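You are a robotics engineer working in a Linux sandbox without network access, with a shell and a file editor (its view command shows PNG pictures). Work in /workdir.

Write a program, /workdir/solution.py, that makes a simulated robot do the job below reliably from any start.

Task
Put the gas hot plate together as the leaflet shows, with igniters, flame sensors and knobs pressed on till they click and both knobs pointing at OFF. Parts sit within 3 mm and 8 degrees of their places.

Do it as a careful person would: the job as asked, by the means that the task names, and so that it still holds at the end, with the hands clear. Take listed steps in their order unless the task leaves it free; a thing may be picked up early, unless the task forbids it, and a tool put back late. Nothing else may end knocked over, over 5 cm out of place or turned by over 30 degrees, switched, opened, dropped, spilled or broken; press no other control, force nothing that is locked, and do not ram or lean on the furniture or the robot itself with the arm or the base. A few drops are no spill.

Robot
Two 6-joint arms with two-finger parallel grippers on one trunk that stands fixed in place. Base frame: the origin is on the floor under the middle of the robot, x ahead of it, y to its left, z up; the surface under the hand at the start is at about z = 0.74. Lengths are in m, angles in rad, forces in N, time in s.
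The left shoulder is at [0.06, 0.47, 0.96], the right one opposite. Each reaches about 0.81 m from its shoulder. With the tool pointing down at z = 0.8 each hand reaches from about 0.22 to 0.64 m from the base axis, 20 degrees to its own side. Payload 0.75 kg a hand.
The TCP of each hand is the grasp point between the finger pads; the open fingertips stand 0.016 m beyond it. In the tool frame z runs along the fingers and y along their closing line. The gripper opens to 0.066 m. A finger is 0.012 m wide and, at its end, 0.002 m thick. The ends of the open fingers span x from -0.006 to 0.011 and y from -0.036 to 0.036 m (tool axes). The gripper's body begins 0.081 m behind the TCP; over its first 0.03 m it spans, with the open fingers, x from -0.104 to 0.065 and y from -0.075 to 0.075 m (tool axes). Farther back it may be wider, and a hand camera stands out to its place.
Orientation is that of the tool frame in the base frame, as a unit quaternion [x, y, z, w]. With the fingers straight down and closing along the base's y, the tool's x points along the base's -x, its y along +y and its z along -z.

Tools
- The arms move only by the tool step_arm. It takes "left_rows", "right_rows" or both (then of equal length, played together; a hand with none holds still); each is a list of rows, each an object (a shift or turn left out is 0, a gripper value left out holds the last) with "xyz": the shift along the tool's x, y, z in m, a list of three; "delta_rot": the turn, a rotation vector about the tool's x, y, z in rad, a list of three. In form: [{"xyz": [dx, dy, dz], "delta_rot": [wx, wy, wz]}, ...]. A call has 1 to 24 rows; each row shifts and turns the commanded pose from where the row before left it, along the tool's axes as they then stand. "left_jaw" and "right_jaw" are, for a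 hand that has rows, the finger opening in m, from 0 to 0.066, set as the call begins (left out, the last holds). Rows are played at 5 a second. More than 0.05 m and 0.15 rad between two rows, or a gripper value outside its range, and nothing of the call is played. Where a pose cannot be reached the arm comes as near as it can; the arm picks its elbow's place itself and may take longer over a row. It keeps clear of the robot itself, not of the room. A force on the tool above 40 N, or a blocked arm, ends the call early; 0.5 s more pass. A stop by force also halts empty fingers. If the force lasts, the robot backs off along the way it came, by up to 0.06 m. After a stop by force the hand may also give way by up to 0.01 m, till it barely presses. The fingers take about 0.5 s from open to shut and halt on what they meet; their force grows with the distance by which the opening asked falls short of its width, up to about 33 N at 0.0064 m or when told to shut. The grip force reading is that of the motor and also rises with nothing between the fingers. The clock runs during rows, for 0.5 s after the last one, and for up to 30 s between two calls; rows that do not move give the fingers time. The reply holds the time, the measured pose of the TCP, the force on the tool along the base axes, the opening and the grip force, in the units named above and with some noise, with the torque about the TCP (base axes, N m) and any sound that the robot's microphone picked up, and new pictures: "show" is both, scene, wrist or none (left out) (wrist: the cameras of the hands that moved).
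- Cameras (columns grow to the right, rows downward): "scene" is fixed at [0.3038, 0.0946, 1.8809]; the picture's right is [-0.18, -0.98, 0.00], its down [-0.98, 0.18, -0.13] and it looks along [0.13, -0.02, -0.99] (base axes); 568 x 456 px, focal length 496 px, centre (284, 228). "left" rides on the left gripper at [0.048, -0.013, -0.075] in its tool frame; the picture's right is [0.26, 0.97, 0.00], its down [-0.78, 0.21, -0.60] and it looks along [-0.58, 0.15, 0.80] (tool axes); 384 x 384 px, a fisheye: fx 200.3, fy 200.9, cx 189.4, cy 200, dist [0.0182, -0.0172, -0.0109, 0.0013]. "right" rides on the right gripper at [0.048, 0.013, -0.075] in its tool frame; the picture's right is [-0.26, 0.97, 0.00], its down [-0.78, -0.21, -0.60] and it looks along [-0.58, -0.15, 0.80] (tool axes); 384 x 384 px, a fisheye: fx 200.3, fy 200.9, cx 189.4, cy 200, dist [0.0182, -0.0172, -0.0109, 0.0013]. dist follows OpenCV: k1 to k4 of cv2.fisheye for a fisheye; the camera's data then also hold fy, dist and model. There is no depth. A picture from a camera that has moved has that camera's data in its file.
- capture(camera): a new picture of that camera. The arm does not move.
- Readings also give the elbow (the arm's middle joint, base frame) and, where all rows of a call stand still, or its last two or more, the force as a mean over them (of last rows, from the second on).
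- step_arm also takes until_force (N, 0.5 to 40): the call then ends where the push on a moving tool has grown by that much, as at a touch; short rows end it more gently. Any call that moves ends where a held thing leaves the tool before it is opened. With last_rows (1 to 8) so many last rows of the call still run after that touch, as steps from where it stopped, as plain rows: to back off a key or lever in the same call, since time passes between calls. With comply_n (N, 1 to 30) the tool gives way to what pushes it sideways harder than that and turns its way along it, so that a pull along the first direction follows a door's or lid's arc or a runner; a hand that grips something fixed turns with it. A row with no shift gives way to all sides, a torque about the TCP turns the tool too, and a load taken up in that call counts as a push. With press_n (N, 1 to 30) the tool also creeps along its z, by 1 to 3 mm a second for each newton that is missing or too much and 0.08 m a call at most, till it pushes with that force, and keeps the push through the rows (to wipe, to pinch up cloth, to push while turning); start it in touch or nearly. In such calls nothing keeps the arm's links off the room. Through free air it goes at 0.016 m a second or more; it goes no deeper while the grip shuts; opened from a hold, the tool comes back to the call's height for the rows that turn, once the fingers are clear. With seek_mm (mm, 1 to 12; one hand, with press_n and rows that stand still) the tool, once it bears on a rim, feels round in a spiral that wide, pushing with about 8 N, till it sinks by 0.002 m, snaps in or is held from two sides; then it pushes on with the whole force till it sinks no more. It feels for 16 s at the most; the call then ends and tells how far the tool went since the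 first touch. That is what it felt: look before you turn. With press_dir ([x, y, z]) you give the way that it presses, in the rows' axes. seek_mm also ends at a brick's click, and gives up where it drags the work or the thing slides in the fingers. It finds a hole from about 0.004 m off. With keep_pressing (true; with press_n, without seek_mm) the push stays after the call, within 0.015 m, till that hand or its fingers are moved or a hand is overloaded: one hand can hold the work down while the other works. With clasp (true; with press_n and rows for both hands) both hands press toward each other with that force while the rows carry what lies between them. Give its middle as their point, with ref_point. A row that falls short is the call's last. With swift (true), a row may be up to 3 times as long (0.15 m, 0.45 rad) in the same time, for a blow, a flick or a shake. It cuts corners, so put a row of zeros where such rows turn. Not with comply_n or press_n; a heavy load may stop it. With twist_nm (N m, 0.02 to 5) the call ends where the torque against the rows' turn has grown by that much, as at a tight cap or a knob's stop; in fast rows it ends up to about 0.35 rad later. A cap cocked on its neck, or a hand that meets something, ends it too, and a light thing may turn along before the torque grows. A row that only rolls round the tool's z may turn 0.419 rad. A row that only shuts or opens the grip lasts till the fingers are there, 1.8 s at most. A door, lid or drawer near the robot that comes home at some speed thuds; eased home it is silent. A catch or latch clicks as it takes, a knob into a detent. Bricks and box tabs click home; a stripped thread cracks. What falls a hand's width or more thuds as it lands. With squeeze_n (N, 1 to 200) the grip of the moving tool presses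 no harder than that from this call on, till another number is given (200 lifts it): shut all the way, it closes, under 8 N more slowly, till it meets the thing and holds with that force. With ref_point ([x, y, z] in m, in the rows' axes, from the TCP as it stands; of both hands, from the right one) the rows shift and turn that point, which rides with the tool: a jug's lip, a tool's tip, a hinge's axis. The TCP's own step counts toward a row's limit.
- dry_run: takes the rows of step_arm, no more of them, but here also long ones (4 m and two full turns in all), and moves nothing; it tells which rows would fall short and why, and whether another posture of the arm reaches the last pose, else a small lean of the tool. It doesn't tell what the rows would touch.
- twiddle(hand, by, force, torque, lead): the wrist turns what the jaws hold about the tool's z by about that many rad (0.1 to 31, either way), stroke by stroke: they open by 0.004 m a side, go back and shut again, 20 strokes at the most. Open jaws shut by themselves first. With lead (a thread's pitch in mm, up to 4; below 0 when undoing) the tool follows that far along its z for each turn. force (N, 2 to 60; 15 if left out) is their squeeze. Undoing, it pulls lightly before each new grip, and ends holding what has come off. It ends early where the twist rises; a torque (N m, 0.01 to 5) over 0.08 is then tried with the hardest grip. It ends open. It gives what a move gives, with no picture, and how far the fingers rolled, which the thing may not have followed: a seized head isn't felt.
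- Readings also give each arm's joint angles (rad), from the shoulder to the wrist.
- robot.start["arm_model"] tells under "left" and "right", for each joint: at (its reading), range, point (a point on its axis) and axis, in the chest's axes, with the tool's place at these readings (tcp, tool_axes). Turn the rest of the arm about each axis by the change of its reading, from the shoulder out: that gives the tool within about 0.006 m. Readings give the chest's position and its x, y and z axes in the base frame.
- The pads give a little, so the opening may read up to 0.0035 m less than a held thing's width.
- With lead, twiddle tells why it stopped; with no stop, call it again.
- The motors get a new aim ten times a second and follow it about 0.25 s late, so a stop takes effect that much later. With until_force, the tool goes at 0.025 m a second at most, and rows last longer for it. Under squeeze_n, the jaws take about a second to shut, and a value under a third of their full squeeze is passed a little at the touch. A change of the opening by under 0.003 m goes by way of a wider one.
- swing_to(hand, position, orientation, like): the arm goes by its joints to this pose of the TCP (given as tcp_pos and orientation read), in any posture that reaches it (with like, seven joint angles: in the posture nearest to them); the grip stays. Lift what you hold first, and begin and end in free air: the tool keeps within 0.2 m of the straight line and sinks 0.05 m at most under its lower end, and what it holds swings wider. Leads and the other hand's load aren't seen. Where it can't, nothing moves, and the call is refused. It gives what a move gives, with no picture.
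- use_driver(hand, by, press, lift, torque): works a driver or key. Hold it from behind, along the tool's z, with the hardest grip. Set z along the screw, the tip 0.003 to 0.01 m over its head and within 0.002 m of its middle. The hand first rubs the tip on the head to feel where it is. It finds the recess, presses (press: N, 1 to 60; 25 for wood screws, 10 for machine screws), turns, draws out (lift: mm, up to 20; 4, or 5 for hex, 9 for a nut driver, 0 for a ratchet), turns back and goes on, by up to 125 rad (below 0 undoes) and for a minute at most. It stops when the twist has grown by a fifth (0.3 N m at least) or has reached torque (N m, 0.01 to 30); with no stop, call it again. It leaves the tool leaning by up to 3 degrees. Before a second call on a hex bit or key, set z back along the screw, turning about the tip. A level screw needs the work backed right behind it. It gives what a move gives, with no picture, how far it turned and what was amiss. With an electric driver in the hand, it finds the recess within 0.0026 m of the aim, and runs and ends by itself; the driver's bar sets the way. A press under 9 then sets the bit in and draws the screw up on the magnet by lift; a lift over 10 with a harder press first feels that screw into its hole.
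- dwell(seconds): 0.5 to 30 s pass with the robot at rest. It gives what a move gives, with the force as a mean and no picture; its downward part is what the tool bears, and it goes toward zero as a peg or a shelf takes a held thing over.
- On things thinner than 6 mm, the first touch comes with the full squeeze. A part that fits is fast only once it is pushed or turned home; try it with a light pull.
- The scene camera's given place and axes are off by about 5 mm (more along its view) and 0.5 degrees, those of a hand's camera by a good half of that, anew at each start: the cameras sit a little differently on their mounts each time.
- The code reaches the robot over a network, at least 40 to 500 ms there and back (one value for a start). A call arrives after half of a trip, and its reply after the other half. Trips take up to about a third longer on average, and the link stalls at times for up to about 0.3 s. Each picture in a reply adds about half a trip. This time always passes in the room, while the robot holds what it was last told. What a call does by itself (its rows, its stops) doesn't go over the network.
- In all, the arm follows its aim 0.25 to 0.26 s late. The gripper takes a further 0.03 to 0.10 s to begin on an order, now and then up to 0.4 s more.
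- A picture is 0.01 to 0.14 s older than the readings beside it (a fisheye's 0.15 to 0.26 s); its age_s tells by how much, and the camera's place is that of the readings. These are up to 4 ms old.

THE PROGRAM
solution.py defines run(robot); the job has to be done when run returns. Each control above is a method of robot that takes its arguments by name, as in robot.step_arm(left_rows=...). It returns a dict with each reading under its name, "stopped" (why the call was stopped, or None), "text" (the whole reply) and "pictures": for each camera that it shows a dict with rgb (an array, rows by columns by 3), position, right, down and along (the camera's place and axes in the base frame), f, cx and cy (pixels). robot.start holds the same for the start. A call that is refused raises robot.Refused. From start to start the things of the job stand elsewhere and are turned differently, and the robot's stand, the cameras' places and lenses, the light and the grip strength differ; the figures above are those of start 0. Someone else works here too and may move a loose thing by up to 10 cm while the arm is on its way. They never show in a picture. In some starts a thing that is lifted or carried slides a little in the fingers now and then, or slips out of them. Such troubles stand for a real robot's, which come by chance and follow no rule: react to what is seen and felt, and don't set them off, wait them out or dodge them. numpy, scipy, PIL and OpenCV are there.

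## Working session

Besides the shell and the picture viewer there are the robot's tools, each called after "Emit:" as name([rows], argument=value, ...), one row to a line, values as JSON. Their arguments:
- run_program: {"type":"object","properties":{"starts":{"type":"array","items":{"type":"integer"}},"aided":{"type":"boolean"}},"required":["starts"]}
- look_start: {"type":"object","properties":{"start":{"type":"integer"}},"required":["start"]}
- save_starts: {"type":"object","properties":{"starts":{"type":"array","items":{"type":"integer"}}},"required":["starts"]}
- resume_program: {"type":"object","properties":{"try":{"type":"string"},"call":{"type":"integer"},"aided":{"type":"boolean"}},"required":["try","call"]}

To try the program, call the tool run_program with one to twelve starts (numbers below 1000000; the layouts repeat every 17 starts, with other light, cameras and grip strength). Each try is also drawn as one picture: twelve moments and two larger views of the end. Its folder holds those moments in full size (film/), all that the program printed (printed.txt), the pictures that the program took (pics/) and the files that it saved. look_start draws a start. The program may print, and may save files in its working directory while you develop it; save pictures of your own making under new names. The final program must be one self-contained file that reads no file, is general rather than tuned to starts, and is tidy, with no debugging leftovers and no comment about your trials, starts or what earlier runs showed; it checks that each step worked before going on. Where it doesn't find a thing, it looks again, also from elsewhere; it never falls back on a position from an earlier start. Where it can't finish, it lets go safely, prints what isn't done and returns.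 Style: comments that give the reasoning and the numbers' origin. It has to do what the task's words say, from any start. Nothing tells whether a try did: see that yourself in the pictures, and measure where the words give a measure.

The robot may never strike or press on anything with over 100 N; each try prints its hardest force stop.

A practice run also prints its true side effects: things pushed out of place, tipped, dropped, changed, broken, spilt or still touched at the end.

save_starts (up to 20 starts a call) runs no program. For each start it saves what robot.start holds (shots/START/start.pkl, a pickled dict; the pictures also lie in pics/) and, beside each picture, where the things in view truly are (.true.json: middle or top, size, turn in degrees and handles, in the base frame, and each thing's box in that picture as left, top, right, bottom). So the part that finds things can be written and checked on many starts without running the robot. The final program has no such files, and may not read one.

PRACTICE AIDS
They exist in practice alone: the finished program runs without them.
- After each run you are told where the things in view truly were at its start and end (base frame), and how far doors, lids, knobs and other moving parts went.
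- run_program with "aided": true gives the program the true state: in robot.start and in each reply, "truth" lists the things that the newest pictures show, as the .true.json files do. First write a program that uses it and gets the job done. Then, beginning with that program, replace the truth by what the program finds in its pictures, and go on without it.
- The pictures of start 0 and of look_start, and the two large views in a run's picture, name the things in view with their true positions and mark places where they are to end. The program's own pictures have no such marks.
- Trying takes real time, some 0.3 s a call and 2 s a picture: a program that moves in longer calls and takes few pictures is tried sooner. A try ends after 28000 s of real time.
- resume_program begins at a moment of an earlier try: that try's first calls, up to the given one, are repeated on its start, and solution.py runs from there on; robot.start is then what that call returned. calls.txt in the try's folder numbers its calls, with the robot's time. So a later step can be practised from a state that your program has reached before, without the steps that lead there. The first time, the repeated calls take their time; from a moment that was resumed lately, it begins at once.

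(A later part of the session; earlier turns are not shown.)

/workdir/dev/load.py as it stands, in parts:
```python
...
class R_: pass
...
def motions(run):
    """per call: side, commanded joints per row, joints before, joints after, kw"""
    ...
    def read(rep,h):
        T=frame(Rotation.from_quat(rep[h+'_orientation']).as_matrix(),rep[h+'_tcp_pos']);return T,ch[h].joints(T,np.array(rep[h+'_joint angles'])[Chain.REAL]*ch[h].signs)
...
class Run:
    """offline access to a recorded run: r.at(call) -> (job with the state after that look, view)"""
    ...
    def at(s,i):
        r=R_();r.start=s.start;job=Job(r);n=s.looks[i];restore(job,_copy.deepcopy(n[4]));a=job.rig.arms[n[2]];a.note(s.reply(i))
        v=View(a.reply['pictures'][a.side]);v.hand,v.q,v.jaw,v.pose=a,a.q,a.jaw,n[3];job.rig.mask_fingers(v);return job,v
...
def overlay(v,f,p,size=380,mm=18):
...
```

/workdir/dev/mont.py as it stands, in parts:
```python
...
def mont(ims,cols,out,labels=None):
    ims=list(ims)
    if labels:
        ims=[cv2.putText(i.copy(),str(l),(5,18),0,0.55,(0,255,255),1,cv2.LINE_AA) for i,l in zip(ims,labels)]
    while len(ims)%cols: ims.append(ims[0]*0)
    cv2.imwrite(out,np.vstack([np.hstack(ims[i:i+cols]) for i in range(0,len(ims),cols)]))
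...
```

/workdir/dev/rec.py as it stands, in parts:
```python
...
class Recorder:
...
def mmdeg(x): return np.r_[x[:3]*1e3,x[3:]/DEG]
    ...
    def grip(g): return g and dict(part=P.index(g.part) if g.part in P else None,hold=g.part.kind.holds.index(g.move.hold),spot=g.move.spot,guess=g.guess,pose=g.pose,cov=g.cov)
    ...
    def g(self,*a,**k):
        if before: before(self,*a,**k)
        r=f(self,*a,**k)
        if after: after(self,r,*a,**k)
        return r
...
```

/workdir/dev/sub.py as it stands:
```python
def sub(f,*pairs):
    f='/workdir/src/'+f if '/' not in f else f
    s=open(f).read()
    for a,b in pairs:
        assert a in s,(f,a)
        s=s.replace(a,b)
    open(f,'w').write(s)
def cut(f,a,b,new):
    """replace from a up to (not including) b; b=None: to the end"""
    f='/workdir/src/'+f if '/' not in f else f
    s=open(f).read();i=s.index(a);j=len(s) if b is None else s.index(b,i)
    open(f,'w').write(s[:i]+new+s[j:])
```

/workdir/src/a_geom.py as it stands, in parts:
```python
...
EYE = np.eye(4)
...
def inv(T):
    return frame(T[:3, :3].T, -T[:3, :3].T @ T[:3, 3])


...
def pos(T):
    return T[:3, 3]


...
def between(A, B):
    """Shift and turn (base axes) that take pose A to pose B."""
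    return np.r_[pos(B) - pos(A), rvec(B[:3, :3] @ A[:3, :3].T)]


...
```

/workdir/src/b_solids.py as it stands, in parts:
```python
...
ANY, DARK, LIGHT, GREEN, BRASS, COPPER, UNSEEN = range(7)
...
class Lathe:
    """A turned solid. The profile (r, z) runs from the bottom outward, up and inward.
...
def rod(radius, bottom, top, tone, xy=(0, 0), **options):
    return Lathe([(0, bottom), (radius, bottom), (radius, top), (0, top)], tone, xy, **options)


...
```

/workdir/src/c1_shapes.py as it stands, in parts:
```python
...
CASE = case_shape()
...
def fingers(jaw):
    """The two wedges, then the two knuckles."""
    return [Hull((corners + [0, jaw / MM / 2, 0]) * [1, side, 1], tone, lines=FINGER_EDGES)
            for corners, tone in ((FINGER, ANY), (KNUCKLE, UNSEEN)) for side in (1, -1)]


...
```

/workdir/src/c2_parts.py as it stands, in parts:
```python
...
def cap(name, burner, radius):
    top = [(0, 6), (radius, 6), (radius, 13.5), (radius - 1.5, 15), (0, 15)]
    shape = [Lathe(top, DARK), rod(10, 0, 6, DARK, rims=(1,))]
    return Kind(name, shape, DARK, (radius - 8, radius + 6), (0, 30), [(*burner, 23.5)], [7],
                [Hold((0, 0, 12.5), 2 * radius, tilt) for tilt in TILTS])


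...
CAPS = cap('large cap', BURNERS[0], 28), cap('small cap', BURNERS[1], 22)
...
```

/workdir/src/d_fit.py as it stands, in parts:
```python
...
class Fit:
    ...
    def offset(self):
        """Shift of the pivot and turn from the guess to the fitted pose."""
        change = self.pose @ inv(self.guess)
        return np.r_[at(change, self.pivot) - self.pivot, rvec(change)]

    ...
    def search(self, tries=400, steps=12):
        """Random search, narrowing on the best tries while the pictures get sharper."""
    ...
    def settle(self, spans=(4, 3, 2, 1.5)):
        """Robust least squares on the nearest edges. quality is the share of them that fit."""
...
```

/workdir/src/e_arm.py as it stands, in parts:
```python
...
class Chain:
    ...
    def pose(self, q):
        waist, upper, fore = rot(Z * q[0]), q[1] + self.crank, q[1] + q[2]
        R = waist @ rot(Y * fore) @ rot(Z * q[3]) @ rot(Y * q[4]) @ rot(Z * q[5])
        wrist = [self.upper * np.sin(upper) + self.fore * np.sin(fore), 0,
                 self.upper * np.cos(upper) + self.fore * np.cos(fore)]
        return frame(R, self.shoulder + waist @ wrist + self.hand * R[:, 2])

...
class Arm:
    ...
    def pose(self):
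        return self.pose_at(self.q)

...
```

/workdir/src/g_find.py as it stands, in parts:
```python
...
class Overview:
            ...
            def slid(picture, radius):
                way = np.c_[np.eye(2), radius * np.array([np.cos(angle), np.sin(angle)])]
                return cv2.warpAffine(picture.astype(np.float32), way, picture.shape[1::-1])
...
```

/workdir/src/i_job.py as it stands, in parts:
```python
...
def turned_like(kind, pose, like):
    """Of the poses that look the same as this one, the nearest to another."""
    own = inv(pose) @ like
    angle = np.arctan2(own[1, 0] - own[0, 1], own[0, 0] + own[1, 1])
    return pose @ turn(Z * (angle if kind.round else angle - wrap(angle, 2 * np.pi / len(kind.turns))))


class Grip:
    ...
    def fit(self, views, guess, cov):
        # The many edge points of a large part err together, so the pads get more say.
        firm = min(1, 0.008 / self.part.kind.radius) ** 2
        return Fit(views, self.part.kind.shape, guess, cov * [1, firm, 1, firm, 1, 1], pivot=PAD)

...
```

```bash
cd /workdir && export OMP_NUM_THREADS=1 OPENBLAS_NUM_THREADS=1 && cat > /tmp/a.py <<'E'
exec(open('/workdir/dev/load.py').read())
np.set_printoptions(precision=1, suppress=True, linewidth=200)
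for run,c in (('022_start44',295),('022_start39',292),('022_start44',331),('022_start42',145),('022_start46',161)):
    print(run,c)
    M=[m for m in motions(run) if c-5<=m[0]<=c+3];ref=M[-1][4]
    for i,h,C,q0,q1,rep,ch in M:
        print(' ',i,len(C)-1,'cmd',(C[-1]-ref)*1e3,'q',(q1-ref)*1e3,'lag',(q1-C[-1])*1e3,'tcp',(pos(ch.pose(q1))-pos(ch.pose(ref)))*1e3)
    print('  q',ref.round(2))
E
python3 /tmp/a.py; grep -B6 -A3 "^295   ease" runs/022_start44/trace.txt | cut -c1-160
```

```text
022_start44 295
  290 1 cmd [ -6.9 -34.3  35.    9.6 -46.6 -23.2] q [ -2.8 -23.   53.7  13.  -44.4 -14.5] lag [ 4.1 11.2 18.7  3.4  2.1  8.7] tcp [-2.4 -1.9 -1.7]
  291 4 cmd [   8.2  322.3 -717.6  -41.5  597.7   33.9] q [   9.3  284.7 -599.   -39.4  542.2   33.8] lag [  1.1 -37.6 118.6   2.1 -55.5  -0.1] tcp [-5.3 -3.1 -0.3]
  292 4 cmd [   7.7  322.4 -707.1  -41.6  597.6   35.6] q [   9.2  296.  -614.9  -38.7  556.8   34.1] lag [  1.5 -26.4  92.2   2.9 -40.8  -1.5] tcp [-6.4 -3.8 -2.7]
  293 4 cmd [   7.3  326.8 -701.   -40.5  601.9   37.1] q [   8.5  291.4 -595.   -34.8  548.8   35.6] lag [  1.2 -35.5 106.    5.7 -53.1  -1.4] tcp [-7.6 -4.3 -6.1]
  294 4 cmd [   7.4  335.6 -701.   -40.   606.4   37.7] q [   8.3  343.9 -701.2  -35.   608.8   34.9] lag [ 1.   8.3 -0.2  5.   2.3 -2.8] tcp [-7.4 -4.3 -6. ]
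  295 1 cmd [   7.4  335.6 -701.   -40.   606.4   37.7] q [   8.3  343.9 -701.2  -35.   608.8   34.9] lag [ 1.   8.3 -0.2  5.   2.3 -2.8] tcp [-7.4 -4.3 -6. ]
  296 5 cmd [ -4.  -47.6 -20.6  -4.    6.6 -11.5] q [  2.9  15.2 -29.8  -7.7  18.6  -5.9] lag [ 6.9 62.8 -9.2 -3.7 12.1  5.6] tcp [ 1.5  2.  -0.1]
  297 3 cmd [ -5.8 -57.8 -10.1   2.   -3.9  -1.5] q [  0.1   1.7 -11.8   6.4   8.7  -1.9] lag [ 5.9 59.5 -1.7  4.4 12.7 -0.3] tcp [0.2 1.6 2.7]
  298 3 cmd [ -5.7 -57.5  -2.   -2.6  -7.2 -11.5] q [0. 0. 0. 0. 0. 0.] lag [ 5.7 57.5  2.   2.6  7.2 11.5] tcp [0. 0. 0.]
  q [ 0.6  0.8  0.9  0.1  0.9 -0.1]
022_start39 292
  287 21 cmd [  -1.8 -152.9  -26.3  -61.6  152.5   80.9] q [   2.2 -143.2  -28.8  -67.2  156.3   87.9] lag [ 4.   9.7 -2.5 -5.6  3.7  7. ] tcp [ 3.2  0.5 47.8]
  288 7 cmd [ -2.8 -62.5  -1.9 -23.5  47.3  31.5] q [ -3.4 -54.3  -3.8 -23.6  49.   26.6] lag [-0.6  8.1 -1.9 -0.2  1.7 -4.9] tcp [ 1.1 -0.9 16.8]
  289 3 cmd [  1.5 -62.1   0.9 -24.   47.5  38.3] q [  3.  -52.6  -3.5 -33.9  49.1  49.7] lag [ 1.5  9.6 -4.4 -9.9  1.6 11.4] tcp [ 0.2  0.  16. ]
  290 3 cmd [ -0.  -61.7   1.6 -26.9  62.5  37.9] q [  3.8 -53.7   1.  -31.3  55.2  43. ] lag [ 3.8  8.  -0.6 -4.5 -7.4  5.1] tcp [-2.6  1.2 15.7]
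  291 3 cmd [ -1.4 -62.1 -21.8 -25.4  47.5  35.1] q [  2.2 -53.2 -15.2 -34.8  50.3  48.1] lag [ 3.7  8.8  6.6 -9.4  2.7 13. ] tcp [ 5.2 -0.9 18.2]
  292 1 cmd [ -1.4 -62.1 -21.8 -25.4  47.5  35.1] q [  2.4 -54.  -13.9 -33.3  47.   46.7] lag [ 3.8  8.1  8.  -7.9 -0.6 11.6] tcp [ 5.4 -0.9 18.2]
  293 5 cmd [ -2.7 -11.5   8.2   6.1  -3.8  -5.5] q [  2.  -11.8  12.1  -1.6  -7.2   5.5] lag [ 4.8 -0.3  4.  -7.7 -3.4 11. ] tcp [-2.1  0.3  1.5]
  294 3 cmd [-3.7 -5.1 -9.1  6.   8.  -6. ] q [ 2.2 -5.1  7.1 -5.4 -0.5  7.8] lag [  5.9   0.   16.2 -11.4  -8.6  13.9] tcp [-2.4  0.4  0.3]
  295 3 cmd [ -4.7  -3.4 -11.4   8.7   0.2  -8.2] q [0. 0. 0. 0. 0. 0.] lag [ 4.7  3.4 11.4 -8.7 -0.2  8.2] tcp [0. 0. 0.]
  q [-0.1  0.3  2.3  0.4  0.6 -1.7]
022_start44 331
  326 19 cmd [ -2.  -63.1 -30.5   3.1  95.4  -2.8] q [ -6.1 -60.9 -31.3  10.2 102.5  -9.2] lag [-4.   2.2 -0.8  7.1  7.1 -6.4] tcp [-0.5 -4.  37.9]
  327 5 cmd [  2.7 -25.2  -6.6  -2.9  25.7  12.1] q [  1.2 -15.3 -18.9   2.2  38.5  10.6] lag [ -1.4   9.9 -12.3   5.1  12.8  -1.5] tcp [ 1.1  0.6 12.3]
  328 3 cmd [  3.  -21.9 -64.   -0.7  89.5   1.5] q [  1.5 -12.3 -56.4   2.6  88.4   2.6] lag [-1.5  9.7  7.7  3.3 -1.   1.1] tcp [ 3.6  0.6 19.8]
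  329 3 cmd [ -4.  -77.5   5.5  -0.9  16.8   9.6] q [  2.1 -23.6  -2.5  -6.7  26.   14.1] lag [ 6.1 53.9 -8.  -5.8  9.2  4.5] tcp [-0.6 -0.3 12.5]
  330 3 cmd [ -4.9 -76.7 -35.1   6.2  52.    2.7] q [  2.1 -25.9 -26.9   1.   51.5  12.9] lag [ 7.  50.8  8.2 -5.2 -0.5 10.2] tcp [ 2.6  1.1 20.1]
  331 1 cmd [ -4.9 -76.7 -35.1   6.2  52.    2.7] q [  2.  -25.8 -29.    1.3  53.5  12.3] lag [ 6.8 50.9  6.2 -4.9  1.5  9.6] tcp [ 2.9  1.1 20.6]
  332 5 cmd [ -6.8  -8.5  15.2   4.3 -19.2   2.1] q [ -3.2  -3.9  18.8   2.7 -19.9  10.8] lag [ 3.5  4.6  3.5 -1.6 -0.7  8.7] tcp [-1.8 -1.6 -2.6]
  333 3 cmd [  1.4  -5.6 -12.2  -3.4   0.3   1.8] q [-2.4 -0.1  6.7  0.3 -6.8 -2. ] lag [-3.8  5.5 18.9  3.7 -7.2 -3.7] tcp [-0.7 -1.4 -1.7]
  334 3 cmd [  2.9  -5.3 -14.5  -3.7   0.7   9. ] q [0. 0. 0. 0. 0. 0.] lag [-2.9  5.3 14.5  3.7 -0.7 -9. ] tcp [0. 0. 0.]
  q [ 0.2  0.7  1.4 -0.1  0.7  0.3]
022_start42 145
  140 18 cmd [ -0.3 -98.8  27.8  10.3  16.6  -6.3] q [  1.6 -98.4  31.5   8.3  15.6  -7.3] lag [ 1.9  0.4  3.7 -2.  -1.  -1. ] tcp [-0.7  2.3 25.8]
  141 7 cmd [ -3.6   1.9  -3.   16.6 -42.2 -20.9] q [ -1.8   1.4  10.8  15.  -40.8 -17.7] lag [ 1.7 -0.4 13.9 -1.6  1.4  3.2] tcp [ 3.4 -0.6 -2.5]
  142 3 cmd [ -3.4  11.7  -7.   10.7 -19.  -11.5] q [ -3.1  10.    5.8  15.8 -27.2 -17.6] lag [ 0.3 -1.8 12.8  5.  -8.2 -6.1] tcp [ 1.6  0.2 -4.4]
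  143 3 cmd [  0.4  15.6  -7.5   7.4 -33.7  -9.2] q [ -3.9  16.3   2.7   8.5 -36.2 -12.1] lag [-4.3  0.6 10.2  1.1 -2.4 -2.9] tcp [ 2.7 -1.9 -5.9]
  144 3 cmd [  2.1  15.8  14.7  13.3 -16.4 -18.2] q [  0.9  16.8  15.8  15.3 -25.  -20.9] lag [-1.2  0.9  1.1  1.9 -8.6 -2.7] tcp [-2.7  4.5 -8.4]
  145 1 cmd [  2.1  15.8  14.7  13.3 -16.4 -18.2] q [  1.5  17.6  15.5  14.2 -23.6 -19.5] lag [-0.6  1.7  0.8  0.9 -7.2 -1.3] tcp [-2.9  4.7 -8.6]
  146 4 cmd [ -2.1  58.2  -3.5   4.5 -77.   -5.9] q [ -0.3  58.4   7.4  10.6 -69.6 -10.3] lag [ 1.7  0.1 10.9  6.   7.3 -4.4] tcp [  1.2   0.9 -20.6]
  147 3 cmd [ -2.1  58.2  -3.5   4.5 -77.   -5.9] q [  0.2  59.3   6.8   0.6 -78.1  -1.1] lag [ 2.2  1.1 10.3 -3.9 -1.2  4.8] tcp [  2.2  -0.9 -20.8]
  148 6 cmd [ -1.  -35.5 -13.5   1.7   8.8  -3.2] q [0. 0. 0. 0. 0. 0.] lag [ 1.  35.5 13.5 -1.7 -8.8  3.2] tcp [0. 0. 0.]
  q [-0.6  0.3  2.2 -0.   0.7 -0.1]
022_start46 161
  156 1 cmd [  6.6 -16.6  -1.3  -8.8 -22.4   1. ] q [  5.   -3.3   1.1 -11.9 -15.6   4.3] lag [-1.7 13.4  2.3 -3.   6.8  3.3] tcp [1.7 2.3 1.5]
  157 3 cmd [  1.5 -15.5  13.1  -7.6  -5.8  -1.7] q [  5.6  -0.2  10.3 -11.   -7.8   5.6] lag [ 4.1 15.2 -2.8 -3.3 -2.   7.3] tcp [-1.9 -0.2 -3.4]
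  158 3 cmd [ -0.6 -14.6  -6.5  -5.5   2.3  -4.7] q [ 5.  -0.9  9.1 -9.1  0.9 -0.2] lag [ 5.6 13.7 15.7 -3.7 -1.5  4.5] tcp [-2.9 -1.  -2.8]
  159 3 cmd [ -2.2 -14.8 -11.4  -4.4  -7.6  -2. ] q [ 3.4 -2.   1.6 -8.  -6.4 -0.5] lag [ 5.6 12.7 13.1 -3.6  1.2  1.5] tcp [0.3 0.9 0.5]
  160 3 cmd [ -2.6 -15.1   6.1  -4.   -0.1  -1.2] q [ 1.7 -1.  14.9 -6.8 -2.7  3.4] lag [ 4.2 14.1  8.8 -2.8 -2.6  4.6] tcp [-2.3 -2.6 -4.4]
  161 1 cmd [ -2.6 -15.1   6.1  -4.   -0.1  -1.2] q [ 1.6 -2.4 17.3 -6.7 -3.6  3.1] lag [ 4.2 12.7 11.2 -2.7 -3.5  4.4] tcp [-2.5 -2.8 -4.3]
  162 3 cmd [ -3.4 -16.2 -11.9   0.6   1.   -5. ] q [ 0.6 -0.4  4.6 -2.2 -0.4  0.8] lag [ 4.  15.7 16.5 -2.8 -1.5  5.9] tcp [-0.8 -0.8 -1.3]
  163 3 cmd [ -3.1 -15.6 -16.6   0.2   4.4  -5.1] q [-0.3 -1.   5.2  0.2 -2.  -1.1] lag [ 2.8 14.6 21.8  0.  -6.4  4.1] tcp [-0.5 -0.7 -1. ]
  164 3 cmd [  2.9 -15.8 -19.4  -0.6   6.3  -3.3] q [0. 0. 0. 0. 0. 0.] lag [-2.9 15.8 19.4  0.6 -6.3  3.3] tcp [0. 0. 0.]
  q [ 0.8  0.8  1.   0.2  1.2 -0.9]
283   ease 2 True [ 0.8  0.2 -0.1]
285   look@285 0.97 0.91 grip [ 0.2 -0.1 -0.5  0.1  0.  -1. ] n1 q0.91 w42.9
286   travel right True [-1.9 -2.9 -4.7]
286   look@286 0.66 - grip [ 0.1 -0.2 -0.4  0.1  0.  -1. ] n2 q0.72 w42.9 miss [-2.7 -3.1 22.7 -0.5  0.4 -0. ]
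290   ease 4 True [-0.4 -0.6 -0.3]
290   look@290 0.63 - grip [  2.3   0.1   2.8   0.4 -15.1  -1. ] n1 q0.69 w42.9 miss [  1.3   1.1   6.4   9.9 -10.4   0. ]
295   ease 5 True [-8.9 -6.4 -7.2]
295   look@295 0.68 - grip [ 0.1 -0.2 -0.6 -0.1 -1.9 -0.9] n1 q0.79 w42.6 miss [-11.4  -8.4   6.8  -9.5  10.7   0. ]
300   ease 5 True [  0.6   0.1 -10.4]
300   look@300 0.70 - grip [ 0.1 -0.2 -0.7 -0.1 -2.1 -1. ] n2 q0.66 w42.6 miss [ 1.7 -0.2 -0.1 -0.   0.1  0. ]
```

```bash
cd /workdir && export OMP_NUM_THREADS=1 OPENBLAS_NUM_THREADS=1 && cat > /tmp/a.py <<'E'
exec(open('/workdir/dev/load.py').read())
ims=[];lab=[]
for run,pairs in (('022_start44',((286,290),(290,295))),('022_start46',((261,266),(266,269)))):
    r=Run(run);first=r.at(pairs[0][0])[0].arm.grip.pose
    for c0,c in pairs:
        job,v=r.at(c);a=job.arm;g=a.grip
        v.pose,v.clear,v.blinds=a.mount,v.lens,[(fingers(v.jaw),EYE),(CASE,inv(a.pose)@job.rig.case)]
        same=g.fit([v],first,g.FIRM).settle((3,2,1.5));slid=g.fit([v],first,g.SLID).search().settle()
        for f in (same,slid):
            f.others=();ims.append(overlay(v,f,at(first,g.part.kind.middle),mm=38)[::-1,::-1][::-1,::-1].copy());lab.append(f'{run[-2:]}@{c} q{f.quality:.2f} m{f.merit:.0f}');print(lab[-1],mmdeg(between(first,turned_like(g.part.kind,f.pose,first))).round(1))
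mont(ims,4,'/tmp/p.png',lab)
E
python3 /tmp/a.py; for f in runs/02[12]_*/trace.txt; do awk -v f=$f '/grip/{ if ($0 ~ / n1 / && prev ~ /grip/ && inmount) print f, kind, $0; inmount=1; prev=$0 } /route/{inmount=0; kind=$3 $4}' $f; done | grep -v start12 | cut -c6-170
```

```text
44@290 q0.56 m6 [ 0.  -0.1  0.2  0.3  0.2 -0.1]
44@290 q0.69 m18 [ -1.    0.2   4.2   0.  -15.2  -0.2]
44@295 q0.79 m28 [-0.4  0.1 -0.1 -0.6 -1.8  0.3]
44@295 q0.79 m28 [-0.4  0.1 -0.1 -0.6 -1.9  0.3]
46@266 q0.55 m5 [-0.  -0.1  0.   0.3 -0.  -0.2]
46@266 q0.74 m21 [ -0.6   0.2   3.9  -0.8 -13.2   0.6]
46@269 q0.54 m3 [-0.2  0.   0.3  0.  -0.2  0. ]
46@269 q0.43 m-7 [  3.9   0.   -1.7   0.3 -17.3   0. ]
021_start10/trace.txt dripring 137   look@137 0.80 - grip [-1.9  0.2 13.9 -0.3  1.6 -2.1] n1 q0.56 w1.8 miss [-2.3  2.  41.3 -2.8 -0.4 -0. ]
021_start13/trace.txt flamesensor 99   look@99 0.73 - grip [ 1.7  0.1 -2.  -0.   2.7  0. ] n1 q0.75 w8.4 miss [-4.4 -0.6 10.5 -1.2  4.1 -0. ]
021_start13/trace.txt dripring 116   look@116 0.76 - grip [ 3.1  0.1  2.7 -0.  -1.2 -0.7] n1 q0.67 w1.9 miss [ 0.5  0.7 52.  -1.  -0.5 -0. ]
021_start14/trace.txt largecap 199   look@199 0.65 - grip [ 0.5  0.   1.9  0.2 -6.4 -0.1] n1 q0.63 w55.2 miss [ 1.5  1.5  5.9 -2.5 -5.1  0. ]
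021_start14/trace.txt smallcap 221   look@221 0.56 - grip [  1.2   0.1   2.4   0.3 -16.4  -0.9] n1 q0.68 w43.0 miss [  3.    0.4   6.3   7.6 -13.4  -0. ]
021_start15/trace.txt largecap 194   look@194 0.66 - grip [ 2.5 -0.   0.4  0.2 -9.8 -0.2] n1 q0.71 w54.4 miss [-0.3 -0.3  8.6 -4.6 -7.9  0. ]
021_start16/trace.txt dripring 134   look@134 - 0.91 grip [ 5.2  0.3 -1.2  0.2 -1.1  0.8] n1 q0.67 w2.5
021_start6/trace.txt dripring 151   look@151 0.63 - grip [ 2.1 -0.1  2.1 -0.2  0.5  0.6] n1 q0.61 w1.9 miss [-1.6 -0.6 34.4 -0.9  1.  -0. ]
021_start6/trace.txt largecap 251   look@251 0.46 - grip [  1.6  -0.1   1.7  -0.3 -10.4   1.9] n1 q0.65 w55.0 miss [ 0.1  0.1  7.9 -4.4 -8.  -0. ]
021_start6/trace.txt smallcap 264   look@264 0.58 0.75 grip [ 2.3  0.2  3.3  0.  -0.2 -0.3] n1 q0.69 w42.2 miss [-5.1  1.6 15.4  0.2  1.2 -0. ]
021_start7/trace.txt largecap 256   look@256 0.53 - grip [  2.8  -0.1   3.5   0.4 -11.4  -1.8] n1 q0.60 w54.8 miss [ 1.2 -0.7  6.6 -5.1 -8.6  0. ]
022_start34/trace.txt largecap 196   look@196 0.66 - grip [ 1.2  0.3  2.  -0.4 -5.7 -0.7] n1 q0.58 w54.3 miss [-0.3 -0.1  6.5 -2.3 -4.4  0. ]
022_start37/trace.txt smallcap 191   look@191 0.69 - grip [ 0.1 -0.  -2.9  0.  -3.   0.6] n1 q0.71 w42.2 miss [ 0.4 -0.3 25.2  1.3 -3.2 -0. ]
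022_start39/trace.txt largecap 219   look@219 0.50 - grip [  3.8   0.1   2.3  -0.  -13.3   0.3] n1 q0.54 w54.8 miss [  1.    0.    8.6  -6.  -11.    0. ]
022_start41/trace.txt dripring 126   look@126 0.74 0.79 grip [ 1.2 -0.   3.2  0.4 -0.5  0.5] n1 q0.67 w2.1 miss [-2.7  0.9 53.5 -0.9 -2.8  0. ]
022_start41/trace.txt dripring 148   look@148 0.84 - grip [-4.6 -0.1  1.  -0.7 -0.9 -0.9] n1 q0.59 w3.0 miss [-1.3  0.5 50.6 -0.9  0.6  0. ]
022_start41/trace.txt largecap 218   look@218 0.62 - grip [ 1.6  0.2  0.8 -0.1 -6.7  0.9] n1 q0.66 w54.9 miss [-0.1 -0.1  7.5 -2.9 -5.8  0. ]
022_start44/trace.txt igniterleft 30   look@30 0.88 0.77 grip [ 0.6 -0.2  2.  -0.1 10.9 -2. ] n1 q0.57 w8.3 miss [ 7.5 -4.  36.8  2.  -5.6 -0. ]
022_start44/trace.txt dripring 177   look@177 0.83 - grip [-1.  -0.   4.7 -0.2  1.5 -1.4] n1 q0.65 w1.8 miss [-2.4  3.7 52.3 -3.2 -0.7  0. ]
022_start44/trace.txt largecap 259   look@259 0.70 - grip [ 0.6 -0.   2.3 -0.1 -8.6  0.6] n1 q0.54 w54.3 miss [ 1.  -0.7  6.4 -4.1 -7.3  0. ]
022_start44/trace.txt smallcap 290   look@290 0.63 - grip [  2.3   0.1   2.8   0.4 -15.1  -1. ] n1 q0.69 w42.9 miss [  1.3   1.1   6.4   9.9 -10.4   0. ]
022_start44/trace.txt smallcap 295   look@295 0.68 - grip [ 0.1 -0.2 -0.6 -0.1 -1.9 -0.9] n1 q0.79 w42.6 miss [-11.4  -8.4   6.8  -9.5  10.7   0. ]
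022_start45/trace.txt dripring 165   look@165 0.82 - grip [-1.1 -0.1 -2.5 -0.1 -1.7  6. ] n1 q0.69 w2.5 miss [ 2.8  2.7 52.1 -0.4  3.6  0. ]
022_start45/trace.txt dripring 168   look@168 0.60 - grip [-2.1 -0.   4.1  0.1 -3.   4.2] n1 q0.72 w1.9 miss [-0.2  0.3 31.1 -0.2 -1.6  0. ]
022_start46/trace.txt smallcap 266   look@266 0.72 - grip [  0.7  -0.1   2.6  -0.8 -13.6   2.3] n1 q0.74 w42.8 miss [ 0.5  1.4  6.5 10.1 -8.1 -0. ]
```

View /tmp/p.png

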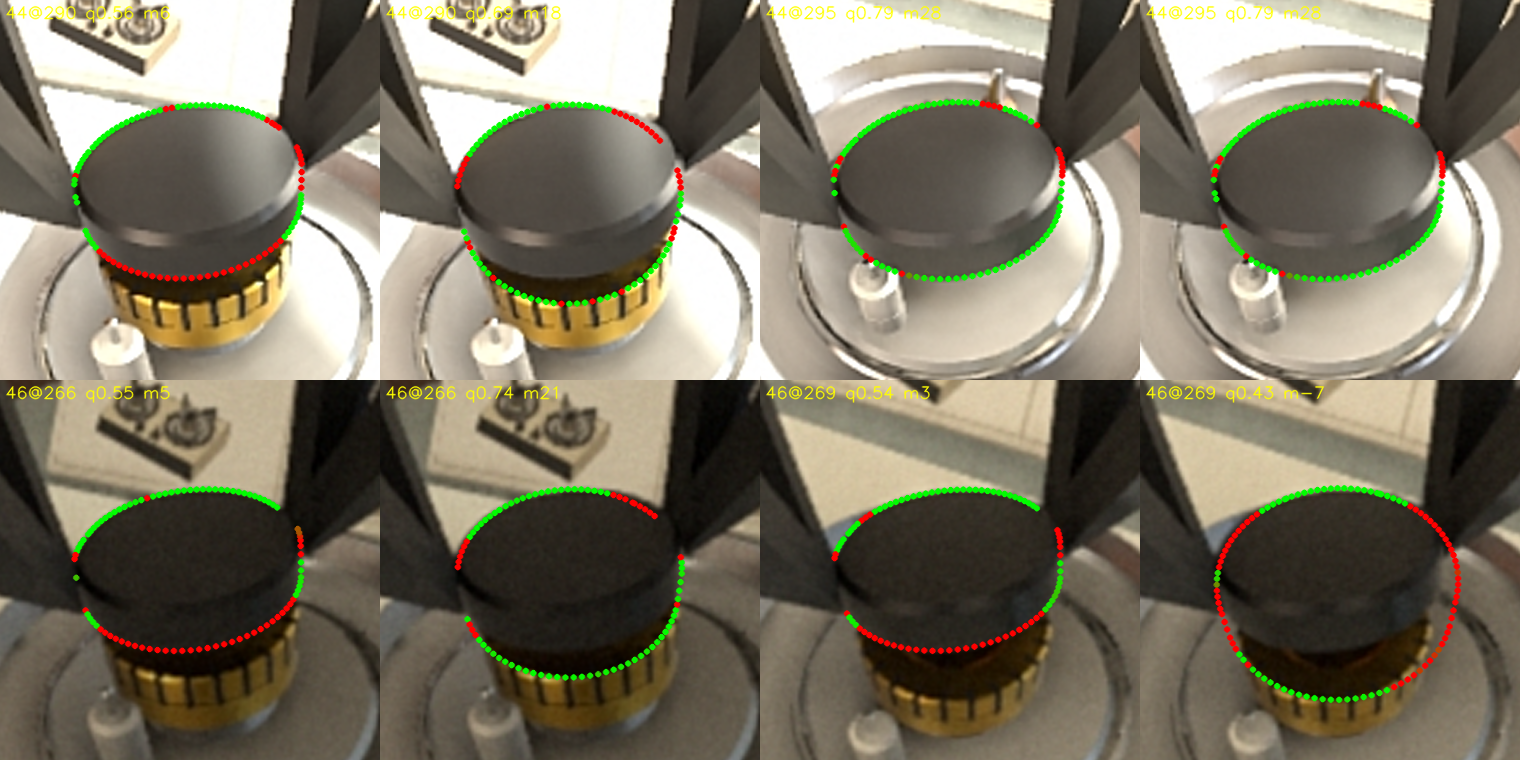

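```bash
cd /workdir && export OMP_NUM_THREADS=1 OPENBLAS_NUM_THREADS=1 && cat > /tmp/e.py <<'E'
exec(open('/workdir/dev/sub.py').read())
sub('c2_parts.py',("    shape = [Lathe(top, DARK), rod(10, 0, 6, DARK, rims=(1,))]","    # The shadow under its lower edge may be darker than the cap.\n    shape = [Lathe(top, DARK, rims=(2, 3), creases=(1,)), rod(10, 0, 6, DARK, rims=(1,))]"))
E
python3 /tmp/e.py; cat > dev/slide.py <<'E'
exec(open('/workdir/dev/load.py').read())
import sys
np.set_printoptions(precision=1, suppress=True, linewidth=200)
for run in sys.argv[1:]:
    r=Run(run);prev=None;n=0
    for c in sorted(r.looks):
        if not r.looks[c][4]['arms'][r.looks[c][2]]['grip']: prev=None;continue
        job,v=r.at(c);a=job.arm;g=a.grip
        if g is None: continue
        if prev is None: prev=g.guess;n=0
        v.pose,v.clear,v.blinds=a.mount,v.lens,[(fingers(v.jaw),EYE),(CASE,inv(a.pose)@job.rig.case)]
        same=g.fit([v],prev,g.FIRM).settle((3,2,1.5));slid=g.fit([v],prev,g.SLID).search().settle()
        if slid.quality>same.quality+.1 and slid.quality>.45:
            down=-a.pose[2,:3];o=mmdeg(slid.offset())
            print(run[-7:],c,n,g.part.kind.name,'same %.2f m%.0f'%(same.quality,same.merit),mmdeg(same.offset())[[0,2,4]],'slid %.2f m%.0f'%(slid.quality,slid.merit),o,'down',down[[0,2]],flush=True)
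        if not (g.part.kind in CAPS and abs(mmdeg(between(prev,g.pose))[4])>4): prev=g.pose
        n+=1
E
python3 dev/slide.py 021_start4 021_start6 021_start7 021_start10 021_start13 021_start14 021_start15 021_start16 > /tmp/o1 2>&1 & python3 dev/slide.py 022_start34 022_start37 022_start39 022_start41 022_start42 022_start44 022_start45 022_start46 > /tmp/o2 2>&1; wait; cat /tmp/o1 /tmp/o2 | sort -k4,5
```

```text
_start4 100 0 drip ring same 0.53 m11 [-0.  -0.7  2.2] slid 0.72 m70 [ 8.2  0.1 -0.2  0.3  0.1 -6.4] down [0. 1.]
_start4 125 0 drip ring same 0.29 m-72 [0.1 0.8 0.9] slid 0.61 m42 [ 1.8 -0.   5.8 -0.4  3.9  2.6] down [-0.  1.]
_start6 123 1 drip ring same 0.49 m-2 [0.  0.4 0. ] slid 0.62 m44 [-0.   0.   0.4  0.   0.8  2.3] down [-0.  1.]
_start6 149 1 drip ring same 0.47 m-14 [ 0.3 -0.1 -0. ] slid 0.61 m49 [ 0.9 -0.   3.7  0.   1.5  0.1] down [0.5 0.9]
_start6 151 2 drip ring same 0.45 m-22 [-0.2  0.2 -0. ] slid 0.61 m49 [ 1.5 -0.   2.3  0.   1.2 -0.8] down [0.5 0.9]
_start7 154 0 drip ring same 0.34 m-60 [-0.1  0.7  1.5] slid 0.75 m89 [-2.2 -0.   1.7  0.3  1.1  3.6] down [0. 1.]
_start7 179 0 drip ring same 0.47 m-11 [-0.  -0.5  0.5] slid 0.69 m70 [ 2.2  0.  -2.9 -0.2  2.  -0.8] down [-0.  1.]
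start10 107 0 drip ring same 0.36 m-52 [-0.1 -0.3 -3.8] slid 0.70 m70 [-3.1 -0.   0.5 -0.  -0.8  3.7] down [0.1 1. ]
start10 136 0 drip ring same 0.39 m-38 [0.2 0.7 1.9] slid 0.57 m25 [-3.1 -0.   1.9 -0.3 -0.1  1.3] down [0.2 1. ]
start10 137 1 drip ring same 0.24 m-91 [ 0.1  0.4 -1.1] slid 0.55 m17 [ 3.7  0.  12.6 -0.   3.7 -3.6] down [0.2 1. ]
start13 116 1 drip ring same 0.46 m-19 [ 0.3  0.4 -0.3] slid 0.67 m77 [ 3.8  0.   3.1  0.  -0.6 -0.9] down [0.5 0.9]
start14 104 0 drip ring same 0.22 m-100 [-0.   0.3  0.7] slid 0.73 m77 [-3.1 -0.   0.8  0.3  0.   3.5] down [-0.  1.]
start14 131 0 drip ring same 0.26 m-77 [-0.  -0.2 -0.1] slid 0.62 m39 [-1.4 -0.1  2.8 -0.2 -5.1  6. ] down [0. 1.]
start15 114 0 drip ring same 0.31 m-68 [-0.   0.2 -2.1] slid 0.57 m29 [ 0.4 -0.  11.   0.4 -0.9  0.1] down [-0.  1.]
start15 94 0 drip ring same 0.55 m21 [ 0.  -0.2  1.5] slid 0.75 m104 [ 1.3 -0.   1.5 -0.2  1.3  0.9] down [-0.  1.]
start16 133 0 drip ring same 0.33 m-71 [ 0.2 -0.4  0.9] slid 0.60 m38 [ 6.1  0.1 -2.4  0.2 -8.9 -2. ] down [0.3 0.9]
start16 134 1 drip ring same 0.42 m-29 [-0.  -0.7  0.2] slid 0.67 m74 [ 0.5 -0.   3.2 -0.4  6.6  2.1] down [0.2 1. ]
start16 186 0 drip ring same 0.26 m-79 [ 0.  -0.5  0.9] slid 0.56 m20 [ 3.7 -0.  -2.5 -0.3  1.   2.5] down [-0.  1.]
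start34 103 0 drip ring same 0.45 m-19 [ 0.  -0.5  1.9] slid 0.64 m53 [ 9.7  0.1  0.9 -0.1 -1.6 -5.3] down [-0.1  1. ]
start34 132 0 drip ring same 0.53 m9 [-0.4  0.2  1.1] slid 0.65 m45 [-1.4 -0.   1.7 -0.   2.4 -0.6] down [0.2 1. ]
start34 138 3 drip ring same 0.52 m7 [-0.1 -0.2 -0.5] slid 0.65 m46 [ 1.5  0.  -0.2  0.3 -1.5 -2.8] down [0.2 1. ]
start37 115 0 drip ring same 0.21 m-102 [-0.   0.5 -1.8] slid 0.55 m16 [-4.4  0.  -0.2 -0.1 -1.6 -3.3] down [-0.  1.]
start37 95 0 drip ring same 0.40 m-42 [-0.   0.4 -4. ] slid 0.59 m39 [ 2.7  0.1  6.8 -0.   0.9 -1.3] down [0. 1.]
start39 115 0 drip ring same 0.40 m-34 [0.1 0.2 1.2] slid 0.53 m10 [ 1.3  0.  -3.  -0.1  3.5  1.8] down [-0.  1.]
start39 116 1 drip ring same 0.49 m-4 [ 0.1  0.1 -1.8] slid 0.61 m37 [ 1.1  0.   0.1  0.2 -0.4  2.2] down [0. 1.]
start41 125 0 drip ring same 0.51 m3 [ 0.  -0.8  2.9] slid 0.65 m57 [-3.1  0.1 -0.4 -0.1  1.3  4.5] down [-0.  1.]
start41 126 1 drip ring same 0.47 m-12 [ 0.  -0.1 -0. ] slid 0.66 m65 [ 0.8 -0.   3.7  0.2 -3.1  0.4] down [0. 1.]
start41 147 0 drip ring same 0.30 m-70 [-0.  -0.   0.8] slid 0.53 m9 [-3.5 -0.  -0.9 -0.2 -1.9 -1.1] down [-0.  1.]
start41 148 1 drip ring same 0.42 m-26 [-0.   0.2 -0.1] slid 0.59 m30 [-1.7 -0.   1.2 -0.5  0.6  0.6] down [-0.  1.]
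start42 148 0 drip ring same 0.43 m-24 [0.  0.2 3.4] slid 0.77 m96 [ 2.  -0.  -0.1 -0.   0.1 -3.3] down [-0.  1.]
start42 171 0 drip ring same 0.32 m-59 [-0.  -0.  -0.4] slid 0.62 m43 [ 6.2  0.  -0.9  0.2 -1.2  2. ] down [0.1 1. ]
start44 123 0 drip ring same 0.29 m-72 [-0.1 -0.2 -2.6] slid 0.69 m63 [-4.9 -0.   1.1  0.  -0.4  3.5] down [0.1 1. ]
start44 148 0 drip ring same 0.32 m-58 [ 0.1 -0.3 -0. ] slid 0.62 m40 [ 2.6 -0.  -1.6  0.1 -1.1 -3.8] down [0.2 1. ]
start44 177 1 drip ring same 0.40 m-38 [-0.1  0.2 -0.8] slid 0.66 m58 [-1.3 -0.   3.7 -0.   3.4 -0.9] down [0.1 1. ]
start45 121 0 drip ring same 0.44 m-23 [-0.1  0.7  2.1] slid 0.75 m96 [ 2.   0.  -1.   0.4 -0.5 -4. ] down [0.2 1. ]
start45 164 0 drip ring same 0.34 m-64 [-0.  -0.2 -0.6] slid 0.66 m61 [-1.  -0.  -3.1 -0.2 -7.2  4.8] down [0.1 1. ]
start45 165 1 drip ring same 0.49 m-5 [-0.2  0.4  0.3] slid 0.69 m71 [-1.6  0.   2.2  0.1  3.5 -0.5] down [0.1 1. ]
start45 168 2 drip ring same 0.37 m-50 [0.3 1.  0.6] slid 0.71 m88 [-2.6  0.   5.3  0.5 -0.7 -3.2] down [0.1 1. ]
start46 109 0 drip ring same 0.45 m-19 [0.  0.4 2. ] slid 0.78 m110 [ 2.6 -0.   0.   0.2 -0.7 -2.2] down [-0.  1.]
start46 144 2 drip ring same 0.61 m43 [0.1 0.3 0.3] slid 0.75 m98 [ 5.9  0.   1.1  0.4 -1.6 -2.7] down [0.2 1. ]
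start46 149 3 drip ring same 0.59 m35 [0.  0.2 0.1] slid 0.73 m90 [ 4.8  0.   0.8  0.3 -2.1 -1.9] down [0.2 1. ]
start46 151 4 drip ring same 0.60 m41 [ 0.1  0.2 -0.1] slid 0.75 m98 [ 4.5  0.   0.8  0.3 -2.  -1.8] down [0.2 1. ]
start46 156 5 drip ring same 0.60 m40 [0.1 0.3 0.3] slid 0.74 m95 [ 4.5  0.   0.9  0.3 -2.  -1.9] down [0.2 1. ]
start46 161 6 drip ring same 0.59 m35 [ 0.4 -0.6 -0.7] slid 0.75 m99 [ 6.5  0.  -0.2  0.5 -2.3 -4.3] down [0.2 1. ]
start46 165 7 drip ring same 0.61 m43 [ 0.2 -0.1  0. ] slid 0.75 m98 [ 5.2  0.   0.5  0.4 -2.2 -2.8] down [0.2 1. ]
start13 96 1 flame sensor same 0.63 m6 [0.9 0.3 0.3] slid 0.75 m14 [ 2.4  0.2 -1.7  0.2  0.5 -0.3] down [0.6 0.8]
start13 99 2 flame sensor same 0.55 m3 [ 0.1 -0.1  0.5] slid 0.75 m15 [ 2.1  0.3 -2.7  0.   4.1 -0.1] down [0.6 0.8]
start16 66 0 flame sensor same 0.51 m1 [-0.8 -0.5  0. ] slid 0.62 m7 [ 0.1  0.1 -2.7  0.  -1.   0. ] down [0.6 0.8]
start41 102 0 flame sensor same 0.65 m6 [0.5 0.2 0.5] slid 0.80 m12 [ 0.9 -0.1  0.5  0.6 -2.7 -0.2] down [0.3 0.9]
start46 88 1 flame sensor same 0.64 m7 [ 0.2 -0.2  0.8] slid 0.76 m13 [ 0.4  0.1 -1.4  0.1  4.4 -0.1] down [0.5 0.9]
_start7 66 0 igniter same 0.76 m11 [ 0.3 -0.3 -0.1] slid 0.86 m16 [ 1.1  0.  -2.6 -0.  -1.9  0.9] down [-0.  1.]
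start42 29 0 igniter same 0.24 m-11 [-0.6 -0.3  0. ] slid 0.71 m11 [ 0.9  0.  -6.   0.   0.4 -0.1] down [0. 1.]
start44 28 0 igniter same 0.43 m-3 [-0.1  0.  -0.6] slid 0.62 m4 [-8.9 -0.9  0.3 -0.7  5.  -2.1] down [0.7 0.7]
start44 30 1 igniter same 0.26 m-8 [-0.2 -0.   0. ] slid 0.62 m5 [ 8.6  0.7  1.2  0.5  5.5 -0.4] down [-0.7  0.7]
start34 305 1 knob same 0.49 m-2 [ 0.1  0.2 -0.7] slid 0.60 m14 [-0.2 -0.1  1.5 -1.1  2.3 -1. ] down [0.4 0.9]
start44 389 0 knob same 0.54 m4 [-0.7 -1.1 -0.2] slid 0.66 m18 [-2.  -0.2 -1.4  0.2  6.7 -3.3] down [-0.3  0.8]
start44 395 2 knob same 0.58 m9 [-0.   0.2 -0. ] slid 0.71 m22 [-0.9 -0.1  0.8  0.1  3.5 -0. ] down [-0.5  0.9]
start44 264 4 large cap same 0.42 m-10 [-0.1  0.3  0.4] slid 0.61 m15 [-5.1  0.2 -4.4  0.5  2.1 -2.8] down [0.2 1. ]
_start6 264 1 small cap same 0.15 m-41 [ 0.2  0.1 -0.3] slid 0.78 m30 [ 2.7  0.2  3.2  0.1 -0.  -1. ] down [0.7 0.7]
start37 191 1 small cap same 0.47 m-3 [ 0.2 -0.4  0.4] slid 0.71 m22 [-0.1  0.2 -2.2 -0.  -3.3  0.3] down [0.6 0.8]
start37 193 2 small cap same 0.36 m-14 [0.2 0.2 1.3] slid 0.55 m6 [-7.5 -0.1 -5.  -0.2 -0.4  0.8] down [0.6 0.8]
```

```bash
cd /workdir && export OMP_NUM_THREADS=1 OPENBLAS_NUM_THREADS=1 && grep -E "^(18[89]|19[0-9]) " runs/022_start37/trace.txt | cut -c1-150; cat > /tmp/a.py <<'E'
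exec(open('/workdir/dev/load.py').read())
ims=[];lab=[]
for run,pairs in (('022_start37',((190,190),(190,191),(191,193))),('022_start44',((259,264),))):
    r=Run(run)
    for c0,c in pairs:
        c0=max(k for k in r.looks if k<=c0);c=max(k for k in r.looks if k<=c)
        first=r.at(c0)[0].arm.grip.pose if run[-2:]=='37' else r.at(max(k for k in r.looks if k<259))[0].arm.grip.pose
        job,v=r.at(c);a=job.arm;g=a.grip
        v.pose,v.clear,v.blinds=a.mount,v.lens,[(fingers(v.jaw),EYE),(CASE,inv(a.pose)@job.rig.case)]
        same=g.fit([v],first,g.FIRM).settle((3,2,1.5));slid=g.fit([v],first,g.SLID).search().settle()
        for f in (same,slid):
            ims.append(overlay(v,f,at(first,g.part.kind.middle),mm=40));lab.append(f'{run[-2:]}@{c} q{f.quality:.2f} m{f.merit:.0f}');print(lab[-1],mmdeg(f.offset()).round(1))
mont(ims,4,'/tmp/p.png',lab)
E
python3 /tmp/a.py
```

```text
189   look@189 - 0.91 grip [ 0.1 -0.2 -0.6  0.   0.3  0.3] n1 q0.65 w42.2
191   travel right True [ 0.5  1.  -2.4]
191   look@191 0.69 - grip [ 0.1 -0.  -2.9  0.  -3.   0.6] n1 q0.71 w42.2 miss [ 0.4 -0.3 25.2  1.3 -3.2 -0. ]
193   ease 2 True [0.1 0.9 0.4]
193   look@193 0.67 - grip [ 0.2  0.  -3.1  0.  -2.6  0.6] n2 q0.31 w42.2 miss [-0.2  1.  10.5  0.1  0.2 -0. ]
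195   land True [ 1.  -0.2  1.8]
197   look@197 0.71 - 
197   judge small cap 1 1 0.44 0.46 [ 1.4 -0.5 -0.1  0.  -0.  -0. ]
197 === mount grate 95 cpu 78 clock 460.1
197 route grate left tilt 10 0.0  q [-0.3  0.6  1.6 -0.   0.8  0.3]
198   travel right True [ 0.6 -0.2  0.3]
199   travel left True [0.7 0.8 1.2]
199   look@199 - 0.90 
199   spot grate q0.55 m22 lean 0 [-0.3 -0.2 -0.9 -0.8 -0.1  0.4]
37@189 q0.65 m16 [ 0.1 -0.  -0.2 -0.   0.1  0.1]
37@189 q0.65 m16 [ 0.1 -0.  -0.2 -0.   0.1  0.1]
37@191 q0.47 m-3 [ 0.2 -0.  -0.4 -0.1  0.4  0.4]
37@191 q0.71 m22 [-0.1  0.2 -2.2 -0.  -3.3  0.3]
37@193 q0.36 m-14 [0.2 0.  0.2 0.  1.3 0.1]
37@193 q0.55 m6 [-7.5 -0.1 -5.  -0.2 -0.4  0.8]
44@264 q0.42 m-10 [-0.1  0.   0.3  0.   0.4 -0.3]
44@264 q0.61 m15 [-5.1  0.2 -4.4  0.5  2.1 -2.8]
```

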